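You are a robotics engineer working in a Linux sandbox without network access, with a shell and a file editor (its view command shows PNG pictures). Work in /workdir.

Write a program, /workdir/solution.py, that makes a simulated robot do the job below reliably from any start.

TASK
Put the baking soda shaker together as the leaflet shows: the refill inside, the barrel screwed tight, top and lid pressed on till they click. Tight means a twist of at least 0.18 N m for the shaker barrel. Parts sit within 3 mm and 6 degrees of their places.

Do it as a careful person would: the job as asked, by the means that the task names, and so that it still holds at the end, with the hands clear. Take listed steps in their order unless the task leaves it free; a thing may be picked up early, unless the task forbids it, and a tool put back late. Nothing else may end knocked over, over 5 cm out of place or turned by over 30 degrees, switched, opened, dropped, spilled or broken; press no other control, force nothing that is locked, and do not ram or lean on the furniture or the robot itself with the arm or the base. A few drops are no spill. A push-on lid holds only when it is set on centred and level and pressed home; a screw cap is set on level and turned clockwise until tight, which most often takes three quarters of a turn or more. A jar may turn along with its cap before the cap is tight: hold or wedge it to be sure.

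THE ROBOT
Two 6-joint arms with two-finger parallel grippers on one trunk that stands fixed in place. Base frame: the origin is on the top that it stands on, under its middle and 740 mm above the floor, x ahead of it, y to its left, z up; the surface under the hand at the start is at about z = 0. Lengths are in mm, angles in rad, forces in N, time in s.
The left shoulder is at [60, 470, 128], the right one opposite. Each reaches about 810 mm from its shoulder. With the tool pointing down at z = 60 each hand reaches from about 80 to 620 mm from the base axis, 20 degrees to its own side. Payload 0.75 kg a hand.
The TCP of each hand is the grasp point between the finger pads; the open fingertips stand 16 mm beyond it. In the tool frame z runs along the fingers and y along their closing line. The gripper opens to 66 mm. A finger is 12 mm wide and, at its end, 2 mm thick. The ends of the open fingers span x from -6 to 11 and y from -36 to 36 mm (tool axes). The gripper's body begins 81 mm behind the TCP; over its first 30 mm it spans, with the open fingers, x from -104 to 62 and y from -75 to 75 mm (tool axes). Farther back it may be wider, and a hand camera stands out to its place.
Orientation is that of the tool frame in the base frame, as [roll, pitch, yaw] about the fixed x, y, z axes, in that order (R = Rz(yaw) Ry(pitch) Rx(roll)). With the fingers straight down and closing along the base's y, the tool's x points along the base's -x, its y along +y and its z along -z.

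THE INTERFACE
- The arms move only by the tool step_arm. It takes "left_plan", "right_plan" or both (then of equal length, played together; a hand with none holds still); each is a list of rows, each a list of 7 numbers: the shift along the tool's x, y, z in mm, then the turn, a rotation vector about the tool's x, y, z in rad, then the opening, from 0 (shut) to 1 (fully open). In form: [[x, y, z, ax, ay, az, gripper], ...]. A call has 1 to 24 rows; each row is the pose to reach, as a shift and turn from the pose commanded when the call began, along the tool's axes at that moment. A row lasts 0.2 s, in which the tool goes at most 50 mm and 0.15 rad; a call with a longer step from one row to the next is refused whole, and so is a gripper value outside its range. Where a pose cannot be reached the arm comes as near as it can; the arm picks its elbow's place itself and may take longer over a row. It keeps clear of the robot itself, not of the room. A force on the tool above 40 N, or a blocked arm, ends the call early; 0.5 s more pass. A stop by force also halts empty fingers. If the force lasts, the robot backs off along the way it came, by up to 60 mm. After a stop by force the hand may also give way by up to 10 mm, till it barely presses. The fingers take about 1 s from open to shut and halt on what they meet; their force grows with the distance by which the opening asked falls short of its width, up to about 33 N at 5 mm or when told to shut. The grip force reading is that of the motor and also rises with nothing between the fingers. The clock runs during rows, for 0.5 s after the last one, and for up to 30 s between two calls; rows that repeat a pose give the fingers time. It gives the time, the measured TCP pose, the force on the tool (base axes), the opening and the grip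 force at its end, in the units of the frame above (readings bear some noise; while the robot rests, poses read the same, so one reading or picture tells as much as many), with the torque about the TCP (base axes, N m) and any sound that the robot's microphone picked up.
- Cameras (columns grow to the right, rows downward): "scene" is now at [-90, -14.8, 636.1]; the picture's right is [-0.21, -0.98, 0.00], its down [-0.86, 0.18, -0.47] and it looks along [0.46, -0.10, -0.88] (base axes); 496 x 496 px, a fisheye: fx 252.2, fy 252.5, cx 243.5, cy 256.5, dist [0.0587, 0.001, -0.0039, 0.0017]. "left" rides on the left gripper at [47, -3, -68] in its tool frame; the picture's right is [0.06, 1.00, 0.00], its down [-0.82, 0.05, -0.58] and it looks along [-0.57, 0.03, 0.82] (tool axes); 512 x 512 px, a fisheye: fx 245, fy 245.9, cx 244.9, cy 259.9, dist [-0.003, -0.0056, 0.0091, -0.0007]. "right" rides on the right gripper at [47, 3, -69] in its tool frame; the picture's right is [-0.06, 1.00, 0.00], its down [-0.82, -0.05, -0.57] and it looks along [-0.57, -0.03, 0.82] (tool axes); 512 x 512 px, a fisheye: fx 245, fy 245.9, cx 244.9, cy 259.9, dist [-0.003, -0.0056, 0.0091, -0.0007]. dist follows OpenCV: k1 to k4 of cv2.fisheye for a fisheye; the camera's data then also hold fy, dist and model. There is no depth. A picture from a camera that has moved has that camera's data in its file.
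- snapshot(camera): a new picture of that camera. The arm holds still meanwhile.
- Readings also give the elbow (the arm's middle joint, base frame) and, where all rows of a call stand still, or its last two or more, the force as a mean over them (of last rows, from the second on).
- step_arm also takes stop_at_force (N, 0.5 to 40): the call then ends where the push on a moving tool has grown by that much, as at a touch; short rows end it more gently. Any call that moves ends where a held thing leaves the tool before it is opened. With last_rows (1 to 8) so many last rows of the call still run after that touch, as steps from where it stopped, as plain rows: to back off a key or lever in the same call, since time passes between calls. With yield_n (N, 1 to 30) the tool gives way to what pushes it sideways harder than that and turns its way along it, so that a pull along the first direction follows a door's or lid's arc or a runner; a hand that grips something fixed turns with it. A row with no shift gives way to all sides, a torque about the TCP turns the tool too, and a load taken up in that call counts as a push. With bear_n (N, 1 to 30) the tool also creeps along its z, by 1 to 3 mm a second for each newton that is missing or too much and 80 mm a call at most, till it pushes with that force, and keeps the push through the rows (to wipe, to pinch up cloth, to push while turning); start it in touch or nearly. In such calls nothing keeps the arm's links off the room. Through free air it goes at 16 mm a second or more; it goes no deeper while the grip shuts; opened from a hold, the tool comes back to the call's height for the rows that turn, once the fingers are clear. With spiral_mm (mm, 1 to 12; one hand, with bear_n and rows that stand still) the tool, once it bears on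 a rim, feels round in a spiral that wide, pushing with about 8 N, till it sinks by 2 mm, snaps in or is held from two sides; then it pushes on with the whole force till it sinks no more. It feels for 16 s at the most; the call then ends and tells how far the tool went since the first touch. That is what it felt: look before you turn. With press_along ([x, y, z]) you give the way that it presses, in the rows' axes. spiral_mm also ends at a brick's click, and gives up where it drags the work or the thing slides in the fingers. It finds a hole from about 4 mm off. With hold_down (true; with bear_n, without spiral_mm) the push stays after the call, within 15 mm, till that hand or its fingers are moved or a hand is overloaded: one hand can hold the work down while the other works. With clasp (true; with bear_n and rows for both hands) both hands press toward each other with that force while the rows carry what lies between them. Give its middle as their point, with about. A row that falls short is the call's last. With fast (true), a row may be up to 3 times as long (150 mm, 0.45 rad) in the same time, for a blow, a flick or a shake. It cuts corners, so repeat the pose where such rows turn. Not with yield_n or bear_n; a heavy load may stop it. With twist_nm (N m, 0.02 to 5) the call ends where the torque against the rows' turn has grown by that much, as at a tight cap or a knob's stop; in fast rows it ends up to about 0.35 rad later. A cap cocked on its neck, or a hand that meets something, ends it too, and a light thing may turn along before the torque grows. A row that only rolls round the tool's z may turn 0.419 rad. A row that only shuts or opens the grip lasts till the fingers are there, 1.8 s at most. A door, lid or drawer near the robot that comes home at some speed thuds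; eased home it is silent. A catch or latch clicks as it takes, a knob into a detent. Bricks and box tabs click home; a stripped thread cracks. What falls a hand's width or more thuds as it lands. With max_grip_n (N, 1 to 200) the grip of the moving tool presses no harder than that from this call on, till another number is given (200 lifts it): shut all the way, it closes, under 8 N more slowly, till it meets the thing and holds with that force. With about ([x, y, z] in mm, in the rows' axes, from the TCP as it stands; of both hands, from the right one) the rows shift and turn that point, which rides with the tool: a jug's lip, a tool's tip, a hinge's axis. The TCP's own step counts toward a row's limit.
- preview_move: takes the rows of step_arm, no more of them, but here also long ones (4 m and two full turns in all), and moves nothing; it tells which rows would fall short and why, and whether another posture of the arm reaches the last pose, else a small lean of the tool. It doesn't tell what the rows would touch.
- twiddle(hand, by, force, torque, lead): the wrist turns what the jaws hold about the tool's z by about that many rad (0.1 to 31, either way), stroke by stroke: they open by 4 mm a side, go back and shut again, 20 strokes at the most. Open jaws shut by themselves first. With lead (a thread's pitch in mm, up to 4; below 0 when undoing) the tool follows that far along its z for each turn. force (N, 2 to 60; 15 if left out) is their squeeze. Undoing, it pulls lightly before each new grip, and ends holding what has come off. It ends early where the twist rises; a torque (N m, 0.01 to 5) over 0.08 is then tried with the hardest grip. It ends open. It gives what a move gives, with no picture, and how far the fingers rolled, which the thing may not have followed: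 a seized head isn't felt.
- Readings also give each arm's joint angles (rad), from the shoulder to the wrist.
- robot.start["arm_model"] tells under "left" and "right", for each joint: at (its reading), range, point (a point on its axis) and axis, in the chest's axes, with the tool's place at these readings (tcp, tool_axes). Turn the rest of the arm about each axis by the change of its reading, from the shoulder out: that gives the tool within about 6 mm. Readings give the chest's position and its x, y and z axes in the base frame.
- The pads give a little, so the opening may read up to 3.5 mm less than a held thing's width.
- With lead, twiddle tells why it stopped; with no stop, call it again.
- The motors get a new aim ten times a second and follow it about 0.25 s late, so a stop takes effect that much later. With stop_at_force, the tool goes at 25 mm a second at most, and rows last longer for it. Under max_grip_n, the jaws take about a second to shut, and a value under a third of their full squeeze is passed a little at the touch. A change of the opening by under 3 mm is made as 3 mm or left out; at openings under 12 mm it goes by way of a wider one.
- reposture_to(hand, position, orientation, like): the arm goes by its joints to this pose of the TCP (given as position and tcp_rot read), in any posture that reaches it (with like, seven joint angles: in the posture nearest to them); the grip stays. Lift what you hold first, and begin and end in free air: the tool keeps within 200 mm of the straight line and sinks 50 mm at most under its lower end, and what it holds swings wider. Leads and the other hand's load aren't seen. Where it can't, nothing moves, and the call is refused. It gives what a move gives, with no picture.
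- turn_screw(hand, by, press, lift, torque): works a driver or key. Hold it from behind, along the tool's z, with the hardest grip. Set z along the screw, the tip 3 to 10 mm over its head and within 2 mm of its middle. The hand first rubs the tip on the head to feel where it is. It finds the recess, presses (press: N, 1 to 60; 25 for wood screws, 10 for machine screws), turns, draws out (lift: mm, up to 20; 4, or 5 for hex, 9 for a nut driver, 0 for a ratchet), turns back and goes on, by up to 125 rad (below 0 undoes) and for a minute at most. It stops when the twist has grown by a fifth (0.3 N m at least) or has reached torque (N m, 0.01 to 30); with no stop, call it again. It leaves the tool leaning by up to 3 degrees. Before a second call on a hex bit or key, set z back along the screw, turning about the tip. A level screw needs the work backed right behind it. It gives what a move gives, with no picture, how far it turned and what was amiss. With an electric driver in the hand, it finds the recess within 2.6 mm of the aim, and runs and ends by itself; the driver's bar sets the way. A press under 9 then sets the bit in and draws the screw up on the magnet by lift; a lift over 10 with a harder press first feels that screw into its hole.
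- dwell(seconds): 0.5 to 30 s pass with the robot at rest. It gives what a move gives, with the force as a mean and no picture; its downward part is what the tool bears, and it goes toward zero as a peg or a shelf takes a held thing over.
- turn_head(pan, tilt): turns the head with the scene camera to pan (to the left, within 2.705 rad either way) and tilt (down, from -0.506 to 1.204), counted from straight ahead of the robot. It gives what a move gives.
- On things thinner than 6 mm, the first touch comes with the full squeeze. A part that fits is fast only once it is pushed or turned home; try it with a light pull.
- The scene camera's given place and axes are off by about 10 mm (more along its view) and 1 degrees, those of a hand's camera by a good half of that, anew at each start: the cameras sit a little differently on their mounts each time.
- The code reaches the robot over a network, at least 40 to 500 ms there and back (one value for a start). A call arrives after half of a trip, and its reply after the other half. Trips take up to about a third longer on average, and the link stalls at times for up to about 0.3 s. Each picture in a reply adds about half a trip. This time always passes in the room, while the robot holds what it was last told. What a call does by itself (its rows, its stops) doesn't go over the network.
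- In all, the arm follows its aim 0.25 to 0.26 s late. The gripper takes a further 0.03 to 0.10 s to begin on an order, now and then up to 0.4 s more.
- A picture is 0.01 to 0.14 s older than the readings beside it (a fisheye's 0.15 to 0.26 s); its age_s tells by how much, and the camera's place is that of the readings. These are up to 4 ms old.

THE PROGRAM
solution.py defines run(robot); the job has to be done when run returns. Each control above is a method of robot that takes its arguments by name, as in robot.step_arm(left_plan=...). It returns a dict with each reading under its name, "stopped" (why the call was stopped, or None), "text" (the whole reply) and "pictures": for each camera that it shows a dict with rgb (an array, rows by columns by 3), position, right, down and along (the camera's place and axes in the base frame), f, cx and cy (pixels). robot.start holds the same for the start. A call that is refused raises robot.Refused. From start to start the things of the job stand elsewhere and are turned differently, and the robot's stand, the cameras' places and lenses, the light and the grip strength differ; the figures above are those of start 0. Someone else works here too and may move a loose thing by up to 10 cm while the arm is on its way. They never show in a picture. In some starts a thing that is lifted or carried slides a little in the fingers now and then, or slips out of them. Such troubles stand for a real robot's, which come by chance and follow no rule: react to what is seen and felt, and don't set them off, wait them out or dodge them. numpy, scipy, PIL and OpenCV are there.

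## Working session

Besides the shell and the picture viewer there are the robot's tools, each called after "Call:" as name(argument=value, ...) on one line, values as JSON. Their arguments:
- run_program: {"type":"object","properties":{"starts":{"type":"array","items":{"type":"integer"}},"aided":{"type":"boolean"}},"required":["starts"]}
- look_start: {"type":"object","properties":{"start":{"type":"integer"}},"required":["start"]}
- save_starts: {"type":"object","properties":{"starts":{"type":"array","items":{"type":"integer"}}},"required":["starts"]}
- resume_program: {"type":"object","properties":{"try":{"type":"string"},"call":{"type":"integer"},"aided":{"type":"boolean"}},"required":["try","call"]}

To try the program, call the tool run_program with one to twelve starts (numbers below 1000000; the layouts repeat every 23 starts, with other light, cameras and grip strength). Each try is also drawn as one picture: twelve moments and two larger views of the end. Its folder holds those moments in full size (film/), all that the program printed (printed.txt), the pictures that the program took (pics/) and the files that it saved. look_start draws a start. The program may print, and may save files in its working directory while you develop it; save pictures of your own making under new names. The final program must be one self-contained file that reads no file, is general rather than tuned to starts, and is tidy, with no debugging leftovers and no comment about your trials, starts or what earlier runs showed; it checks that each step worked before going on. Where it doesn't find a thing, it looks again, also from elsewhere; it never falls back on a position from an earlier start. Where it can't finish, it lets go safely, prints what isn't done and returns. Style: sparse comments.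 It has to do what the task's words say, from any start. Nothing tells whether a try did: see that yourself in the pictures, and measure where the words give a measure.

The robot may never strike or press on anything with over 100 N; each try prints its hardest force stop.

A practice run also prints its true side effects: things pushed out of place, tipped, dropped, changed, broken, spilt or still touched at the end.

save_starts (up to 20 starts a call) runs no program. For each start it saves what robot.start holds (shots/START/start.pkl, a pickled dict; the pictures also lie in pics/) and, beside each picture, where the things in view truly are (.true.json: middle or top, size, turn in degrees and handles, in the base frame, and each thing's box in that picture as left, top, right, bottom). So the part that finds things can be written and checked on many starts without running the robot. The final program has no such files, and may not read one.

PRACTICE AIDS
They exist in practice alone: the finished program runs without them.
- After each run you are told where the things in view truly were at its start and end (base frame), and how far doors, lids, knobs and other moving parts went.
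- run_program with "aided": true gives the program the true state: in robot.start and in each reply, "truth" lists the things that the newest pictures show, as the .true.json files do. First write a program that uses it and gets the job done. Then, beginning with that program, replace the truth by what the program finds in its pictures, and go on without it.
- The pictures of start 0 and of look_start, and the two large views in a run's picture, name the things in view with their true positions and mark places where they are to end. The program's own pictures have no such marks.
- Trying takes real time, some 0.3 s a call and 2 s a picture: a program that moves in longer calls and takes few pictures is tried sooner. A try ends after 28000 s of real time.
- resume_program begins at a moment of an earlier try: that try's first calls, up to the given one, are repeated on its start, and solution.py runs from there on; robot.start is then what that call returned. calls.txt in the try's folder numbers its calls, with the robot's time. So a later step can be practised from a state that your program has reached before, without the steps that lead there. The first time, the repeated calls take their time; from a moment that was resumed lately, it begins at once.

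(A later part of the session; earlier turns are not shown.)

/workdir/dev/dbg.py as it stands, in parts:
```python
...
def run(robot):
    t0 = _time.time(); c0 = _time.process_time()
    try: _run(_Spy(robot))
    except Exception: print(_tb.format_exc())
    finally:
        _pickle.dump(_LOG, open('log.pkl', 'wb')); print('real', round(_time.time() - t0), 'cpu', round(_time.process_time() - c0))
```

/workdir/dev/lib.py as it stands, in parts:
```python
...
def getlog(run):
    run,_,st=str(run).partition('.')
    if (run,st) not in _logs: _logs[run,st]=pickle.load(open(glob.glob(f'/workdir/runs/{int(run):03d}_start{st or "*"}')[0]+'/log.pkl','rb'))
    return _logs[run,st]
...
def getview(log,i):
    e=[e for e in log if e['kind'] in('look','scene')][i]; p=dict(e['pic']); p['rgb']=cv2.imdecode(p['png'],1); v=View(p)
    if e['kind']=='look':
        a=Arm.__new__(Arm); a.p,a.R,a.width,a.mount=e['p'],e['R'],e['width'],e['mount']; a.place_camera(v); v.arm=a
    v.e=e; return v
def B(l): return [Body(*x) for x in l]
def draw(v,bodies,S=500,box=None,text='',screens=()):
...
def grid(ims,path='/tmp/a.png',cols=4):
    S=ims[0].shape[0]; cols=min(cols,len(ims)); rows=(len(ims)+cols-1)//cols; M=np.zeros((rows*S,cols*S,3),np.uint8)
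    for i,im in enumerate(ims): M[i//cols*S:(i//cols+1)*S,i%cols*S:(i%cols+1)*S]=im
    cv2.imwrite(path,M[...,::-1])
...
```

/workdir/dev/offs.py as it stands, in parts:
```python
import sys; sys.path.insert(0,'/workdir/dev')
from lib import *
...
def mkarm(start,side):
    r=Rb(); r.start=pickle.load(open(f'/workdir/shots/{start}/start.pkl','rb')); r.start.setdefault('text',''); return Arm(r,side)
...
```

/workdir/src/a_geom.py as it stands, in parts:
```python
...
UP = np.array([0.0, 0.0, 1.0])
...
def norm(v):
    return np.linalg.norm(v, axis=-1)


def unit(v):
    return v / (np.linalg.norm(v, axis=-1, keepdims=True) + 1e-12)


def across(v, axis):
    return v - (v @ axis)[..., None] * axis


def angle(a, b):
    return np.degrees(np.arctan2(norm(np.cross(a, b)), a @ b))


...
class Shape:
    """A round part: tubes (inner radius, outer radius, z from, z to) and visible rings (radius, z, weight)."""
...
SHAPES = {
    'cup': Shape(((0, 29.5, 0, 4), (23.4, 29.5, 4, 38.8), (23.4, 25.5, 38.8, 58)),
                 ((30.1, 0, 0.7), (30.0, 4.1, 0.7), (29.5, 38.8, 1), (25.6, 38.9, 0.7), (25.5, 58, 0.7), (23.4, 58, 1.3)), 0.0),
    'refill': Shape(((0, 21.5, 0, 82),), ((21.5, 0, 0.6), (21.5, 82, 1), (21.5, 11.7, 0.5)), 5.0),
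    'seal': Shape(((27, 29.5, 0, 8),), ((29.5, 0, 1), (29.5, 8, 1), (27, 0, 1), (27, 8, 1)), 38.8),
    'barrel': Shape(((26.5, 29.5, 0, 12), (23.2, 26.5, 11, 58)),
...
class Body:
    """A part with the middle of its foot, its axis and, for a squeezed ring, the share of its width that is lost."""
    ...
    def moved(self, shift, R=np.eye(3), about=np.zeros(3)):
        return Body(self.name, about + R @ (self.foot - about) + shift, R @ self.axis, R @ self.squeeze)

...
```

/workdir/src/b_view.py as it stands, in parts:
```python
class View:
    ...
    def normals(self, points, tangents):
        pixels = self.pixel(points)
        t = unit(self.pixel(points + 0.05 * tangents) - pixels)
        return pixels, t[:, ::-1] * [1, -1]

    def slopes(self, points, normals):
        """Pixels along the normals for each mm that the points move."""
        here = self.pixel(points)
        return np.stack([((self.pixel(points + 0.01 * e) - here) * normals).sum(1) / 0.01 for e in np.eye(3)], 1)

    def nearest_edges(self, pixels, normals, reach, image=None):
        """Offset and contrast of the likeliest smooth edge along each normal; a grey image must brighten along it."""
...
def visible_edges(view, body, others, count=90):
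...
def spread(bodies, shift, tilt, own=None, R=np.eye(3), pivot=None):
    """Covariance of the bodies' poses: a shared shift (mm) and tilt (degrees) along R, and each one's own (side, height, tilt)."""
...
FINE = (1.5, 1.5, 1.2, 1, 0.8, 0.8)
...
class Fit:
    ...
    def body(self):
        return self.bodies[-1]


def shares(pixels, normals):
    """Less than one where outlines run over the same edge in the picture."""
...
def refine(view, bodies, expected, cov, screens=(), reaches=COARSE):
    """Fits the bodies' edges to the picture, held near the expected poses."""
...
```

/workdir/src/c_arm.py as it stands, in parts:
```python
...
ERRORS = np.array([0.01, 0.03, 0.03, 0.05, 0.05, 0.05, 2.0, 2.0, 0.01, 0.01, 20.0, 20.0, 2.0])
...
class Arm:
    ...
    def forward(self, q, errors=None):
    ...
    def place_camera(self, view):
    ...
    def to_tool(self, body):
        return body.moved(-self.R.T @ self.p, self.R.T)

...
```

View /tmp/a.png

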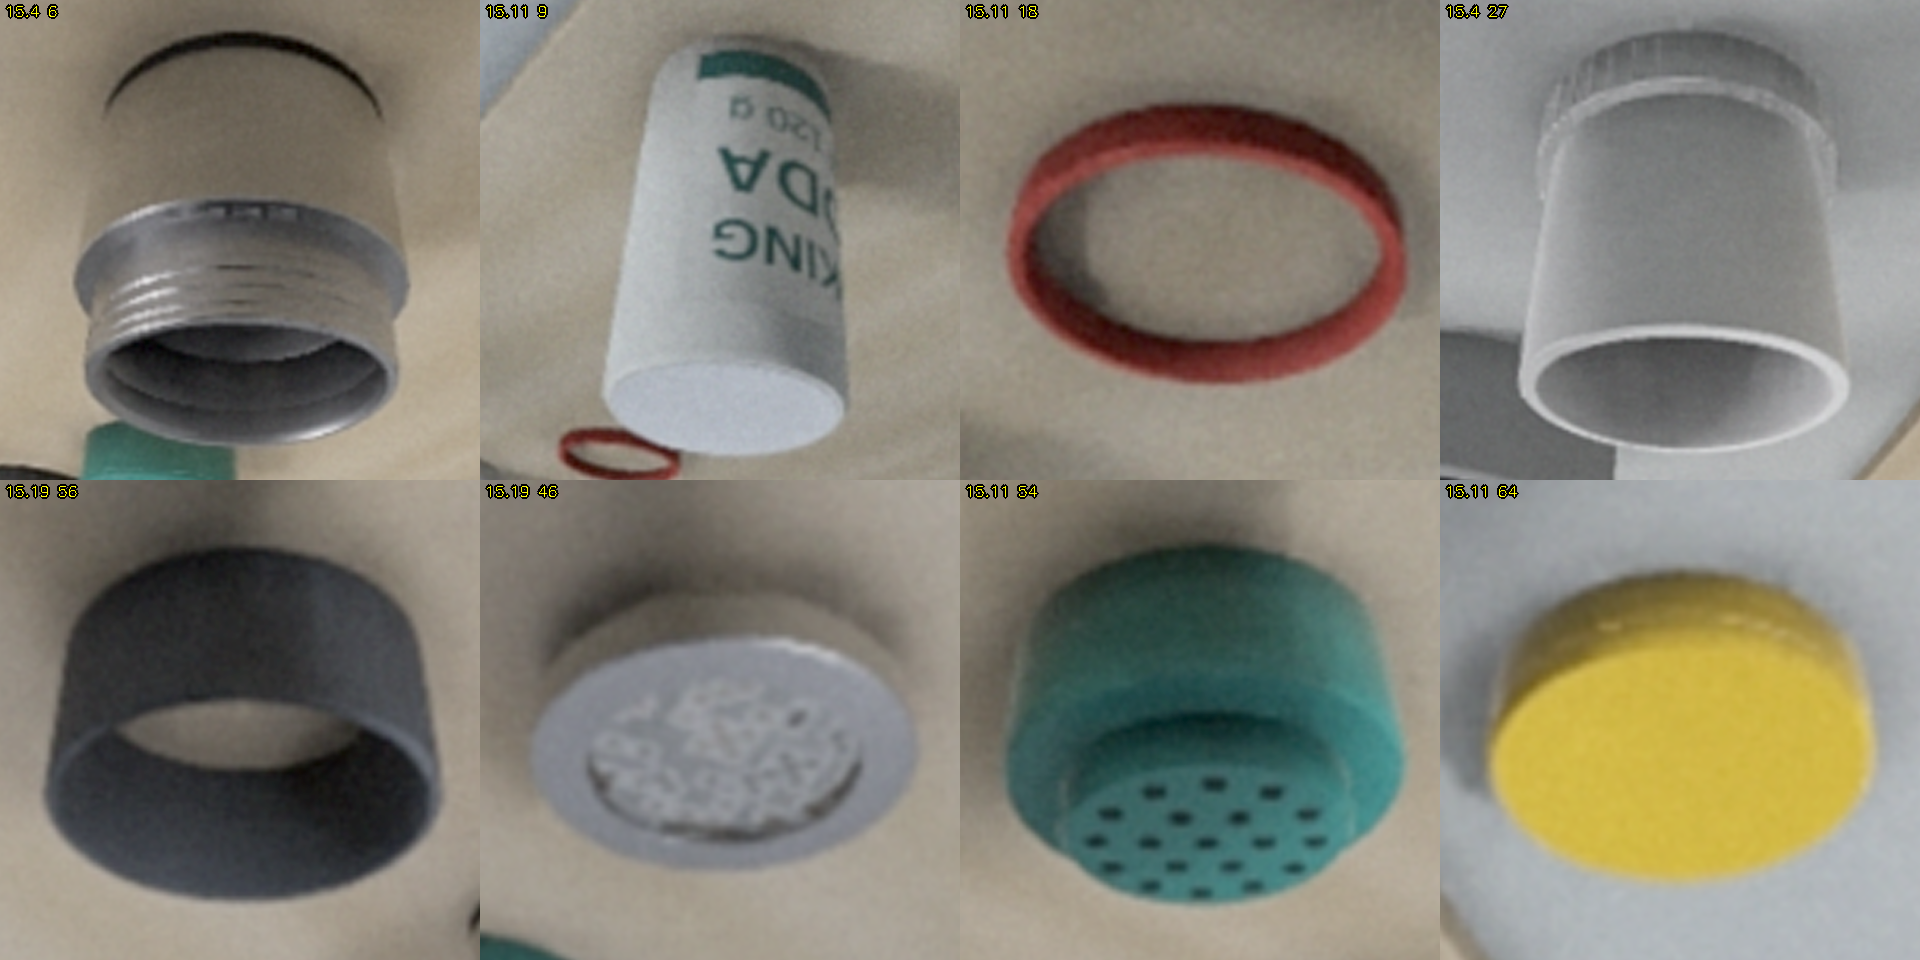

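```bash
cd /workdir && cat > dev/calprof.py <<'E'
import sys; sys.path.insert(0,'/workdir/dev')
from lib import *
from offs import mkarm
import lib
P={
 'cup':(dict(R=29.5,H=58,zs=38.8,rn=25.5,ri=23.4,zf=3,rf=29.8,rb=25.2),lambda p:(((0,p['R'],0,4),(p['ri'],p['R'],4,p['zs']),(p['ri'],p['rn'],p['zs'],p['H'])),((p['rf'],0,.6),(p['rf'],p['zf'],.6),(p['R'],p['zs'],1),(p['rb'],p['zs']+.2,.5),(p['rn'],p['H'],.7),(p['ri'],p['H'],1.3)))),
 'refill':(dict(R=21.5,H=82,rt=20.5,zr=80.5,z0=0.5),lambda p:(((0,p['R'],p['z0'],p['zr']),(0,p['rt'],p['zr'],p['H'])),((p['R'],p['z0'],.6),(p['R'],p['zr'],.7),(p['rt'],p['H'],1)))),
 'seal':(dict(R=29.5,H=8,ri=27),lambda p:(((p['ri'],p['R'],0,p['H']),),((p['R'],0,1),(p['R'],p['H'],1),(p['ri'],0,1),(p['ri'],p['H'],1)))),
 'barrel':(dict(R=29.5,H=58,zs=12,ro=26.5,ri=23.3,zi=13,rc=26.5),lambda p:(((p['rc'],p['R'],0,p['zs']),(p['ri'],p['ro'],p['zi'],p['H'])),((p['R'],0,1),(p['R'],p['zs'],.7),(p['ro']+.2,p['zs']+.2,.5),(p['ro'],p['H'],1),(p['ri'],p['H'],1),(p['ri'],p['zi'],1),(p['rc'],0,.5)))),
 'band':(dict(R=30,H=28,ri=28),lambda p:(((p['ri'],p['R'],0,p['H']),),((p['R'],0,1),(p['R'],p['H'],1),(p['ri'],0,1),(p['ri'],p['H'],1)))),
 'sieve':(dict(R=26.5,H=15,zs=7.6,rp=22,ri=19),lambda p:(((0,p['rp'],0,p['zs']),(0,p['R'],p['zs'],p['H'])),((p['rp'],0,.3),(p['R'],p['zs'],.5),(p['R'],p['H'],1),(p['ri'],p['H'],.7)))),
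 'top':(dict(R=30,H=31.2,zs=23,rb=21.6),lambda p:(((0,p['R'],0,p['zs']),(0,p['rb'],p['zs'],p['H'])),((p['R'],0,1),(p['R'],p['zs'],1),(p['rb'],p['H'],.7),(p['rb']+.2,p['zs']+.2,.4)))),
 'lid':(dict(R=25,H=12.6,zr=11.5,rt=24),lambda p:(((0,p['R'],0,p['zr']),(0,p['rt'],p['zr'],p['H'])),((p['R'],0,1),(p['R'],p['zr'],1),(p['rt'],p['H'],.7)))),
}
def setshape(n,p):
    t,r=P[n][1](p); SHAPES[n]=Shape(t,tuple((a,b,w+1e-5*(i+1)) for i,(a,b,w) in enumerate(r)),0.)
for n in P: setshape(n,P[n][0])
V=[];A={}
for run in('15.19','15.4','15.11'):
    log=getlog(run)
    for e in log:
        if e['kind']=='prof':
            v=getview(log,e['index']); k=(run,e['side'])
            if k not in A: A[k]=mkarm(int(run[3:]),e['side']); A[k].mount=v.e['mount']; A[k].width=66
            V.append(dict(v=v,k=k,q=e['q'],n=e['name'],true=Body(e['name'],e['true'],UP),seen=v.arm.to_tool(B(e['bodies'])[0]),i=e['index']))
def retune():
    for k,arm in A.items():
        S=[x for x in V if x['k']==k]; G=sorted({(x['n'],*x['true'].foot) for x in S})
        def res(x):
            r=[x[:13],x[13:]/1.0]
            for s in S:
                p,R,_=arm.forward(s['q'],x[:13]*ERRORS); g=G.index((s['n'],*s['true'].foot))
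                r+=[(p+R@s['seen'].top-s['true'].top-x[13+3*g:16+3*g])/[.4,.4,.8],(R@s['seen'].axis)[:2]/.015]
            return np.concatenate(r)
        x=least_squares(res,np.r_[arm.errors/ERRORS,np.zeros(3*len(G))],loss='cauchy',max_nfev=12).x; arm.errors=x[:13]*ERRORS
        for s in S:
            g=G.index((s['n'],*s['true'].foot)); s['exp']=s['true'].moved(x[13+3*g:16+3*g])
            arm.p,arm.R,_=arm.forward(s['q']); arm.place_camera(s['v']); s['p'],s['R']=arm.p,arm.R
        print(k,arm.errors*np.where(ERRORS<1,1000,1))
for outer in range(3):
    retune()
    for n,(p,mk) in P.items():
        keys=list(p); p0=dict(p) if outer==0 else P0[n]; P0=globals().setdefault('P0',{}); P0[n]=p0
        S=[x for x in V if x['n']==n]
        for it in range(3):
            H=np.zeros((len(keys),)*2); g=np.zeros(len(keys)); hit={}
            for s in S:
                v=s['v']; cov=spread([s['exp']],0.6,0.5)
                f=refine(v,[s['exp']],[s['exp']],cov,(),FINE); b=f.body; s['fit']=f; s['seen']=b.moved(-s['R'].T@s['p'],s['R'].T)
                pts,tan,w=visible_edges(v,b,[]); px,nm=v.normals(pts,tan); off,con=v.nearest_edges(px,nm,1.0); sl=v.slopes(pts,nm)
                side=abs(tan@b.axis)>.9; rad=unit(across(pts-b.foot,b.axis)); rr=norm(across(pts-b.foot,b.axis))
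                ids=np.round((w-np.round(w,2))*1e5).astype(int)-1; t0,r0=mk(p)
                tid=np.argmin(abs(rr[:,None]-np.array([t[1] for t in t0])),1)
                K=np.zeros((len(pts),len(keys)))
                for j,k in enumerate(keys):
                    t1,r1=mk({**p,k:p[k]+1}); dr=np.array(r1)-np.array(r0); dt=(np.array(t1)-np.array(t0))[:,1]
                    d=np.where(side[:,None],rad*dt[tid][:,None],rad*dr[np.where(side,0,ids),0][:,None]+b.axis*dr[np.where(side,0,ids),1][:,None]); K[:,j]=(sl*d).sum(1)
                W=2*np.clip((con-.006)/.035,0,1)/(1+(2*off)**2)*shares(px,nm); J=np.hstack([sl,np.cross(pts-b.middle,sl)])
                for i in set(ids[~side]): hit.setdefault(i,[]).extend((np.clip((con-.006)/.035,0,1)*np.exp(-.5*(off/.6)**2))[(ids==i)&~side])
                hit.setdefault(9,[]).extend((np.clip((con-.006)/.035,0,1)*np.exp(-.5*(off/.6)**2))[side])
                JJ=np.linalg.inv((J.T*W)@J+np.linalg.inv(cov)); KJ=(K.T*W)@J
                H+=(K.T*W)@K-KJ@JJ@KJ.T; g+=(K.T*W)@off
            pr=np.array([300 if k in'RH' else 5 for k in keys])
            x=np.linalg.solve(H+np.diag(pr),g+pr*np.array([p0[k]-p[k] for k in keys]))
            for k,dx in zip(keys,x): p[k]+=float(np.clip(1.3*dx,-.6,.6))
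            setshape(n,p)
        if outer==2: print(n,len(S),{k:round(x,2) for k,x in p.items()},'hits',{int(i):round(float(np.mean(h)),2) for i,h in sorted(hit.items())},'match',np.mean([s['fit'].matches[0] for s in S]).round(2),'tilt',np.degrees(np.mean([s['seen'].axis-s['R'].T@UP for s in S],0)),'dz',np.mean([s['fit'].body.foot[2]-s['true'].foot[2] for s in S]).round(2))
ims=[]
for n in P:
    S=sorted([x for x in V if x['n']==n],key=lambda s:angle(s['v'].eye-s['exp'].middle,UP)-.1*norm(s['v'].eye-s['exp'].middle)); s=S[-1]; ims.append(draw(s['v'],[s['fit'].body],480))
grid(ims,cols=4)
E
time python3 dev/calprof.py | tail -14
```

```text
('15.19', 'left') [-13.8  -7.4   7.9  51.4 -46.3  65.5   1.7  -0.2   0.9  -0.9  -6.8   2.5   1.2]
('15.19', 'right') [-10.9  -6.3   7.6  36.8   1.6 -32.3   1.8   0.1  -2.9   3.6   2.8  -2.5   2.7]
('15.4', 'left') [  8.8   7.8  -8.4 -25.8  38.4  59.1   1.5  -0.    1.7   1.3   6.1  -1.2   0.5]
('15.4', 'right') [ 12.1   2.4  -2.5 -37.6   4.  -33.9   1.9  -0.   -3.6   3.5   1.1  -0.2   1.5]
('15.11', 'left') [-13.    0.9  -8.   48.6   8.9 -90.4   1.8   0.1   5.4   0.8   0.5   3.1   0.8]
('15.11', 'right') [ -9.2   0.8  -9.   21.4 -18.5  29.    1.9  -0.   -5.    1.9  -6.2  -1.5   1.5]
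cup 20 {'R': 29.31, 'H': 57.78, 'zs': 39.71, 'rn': 25.26, 'ri': 23.52, 'zf': 4.94, 'rf': 29.95, 'rb': 25.41} hits {0: 0.71, 1: 0.53, 2: 0.8, 3: 0.66, 4: 0.54, 5: 0.89, 9: 0.53} match 0.74 tilt [0.  0.1 0. ] dz 0.12
refill 25 {'R': 21.34, 'H': 82.02, 'rt': 21.13, 'zr': 81.61, 'z0': 2.22} hits {0: 0.6, 1: 0.68, 2: 0.75, 9: 0.61} match 0.66 tilt [-0.3 -0.2  0. ] dz -0.77
seal 22 {'R': 29.33, 'H': 7.87, 'ri': 26.85} hits {0: 0.82, 1: 0.84, 2: 0.69, 3: 0.69, 9: 0.9} match 0.75 tilt [ 0.1 -0.  -0. ] dz 0.49
barrel 24 {'R': 29.55, 'H': 57.95, 'zs': 12.59, 'ro': 26.24, 'ri': 23.31, 'zi': 13.12, 'rc': 26.41} hits {0: 0.71, 1: 0.59, 2: 0.77, 3: 0.81, 4: 0.77, 5: 0.53, 6: 0.88, 9: 0.69} match 0.72 tilt [ 0. -0. -0.] dz 0.48
band 35 {'R': 29.89, 'H': 27.96, 'ri': 27.98} hits {0: 0.92, 1: 0.75, 2: 0.72, 3: 0.52, 9: 0.83} match 0.68 tilt [0.2 0.  0. ] dz 0.19
sieve 26 {'R': 26.44, 'H': 15.06, 'zs': 7.35, 'rp': 20.73, 'ri': 18.89} hits {0: 0.65, 1: 0.55, 2: 0.86, 3: 0.7, 9: 0.8} match 0.75 tilt [-0.1  0.1  0. ] dz 0.27
top 27 {'R': 29.72, 'H': 31.35, 'zs': 22.72, 'rb': 20.8} hits {0: 0.63, 1: 0.76, 2: 0.62, 3: 0.56, 9: 0.57} match 0.66 tilt [0.  0.4 0. ] dz -0.61
lid 20 {'R': 24.68, 'H': 12.58, 'zr': 12.49, 'rt': 24.62} hits {0: 0.54, 1: 0.82, 2: 0.83, 9: 0.61} match 0.72 tilt [-0.2  0.5  0. ] dz -1.18
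real	0m48.490s
user	0m47.807s
sys	0m0.804s
```

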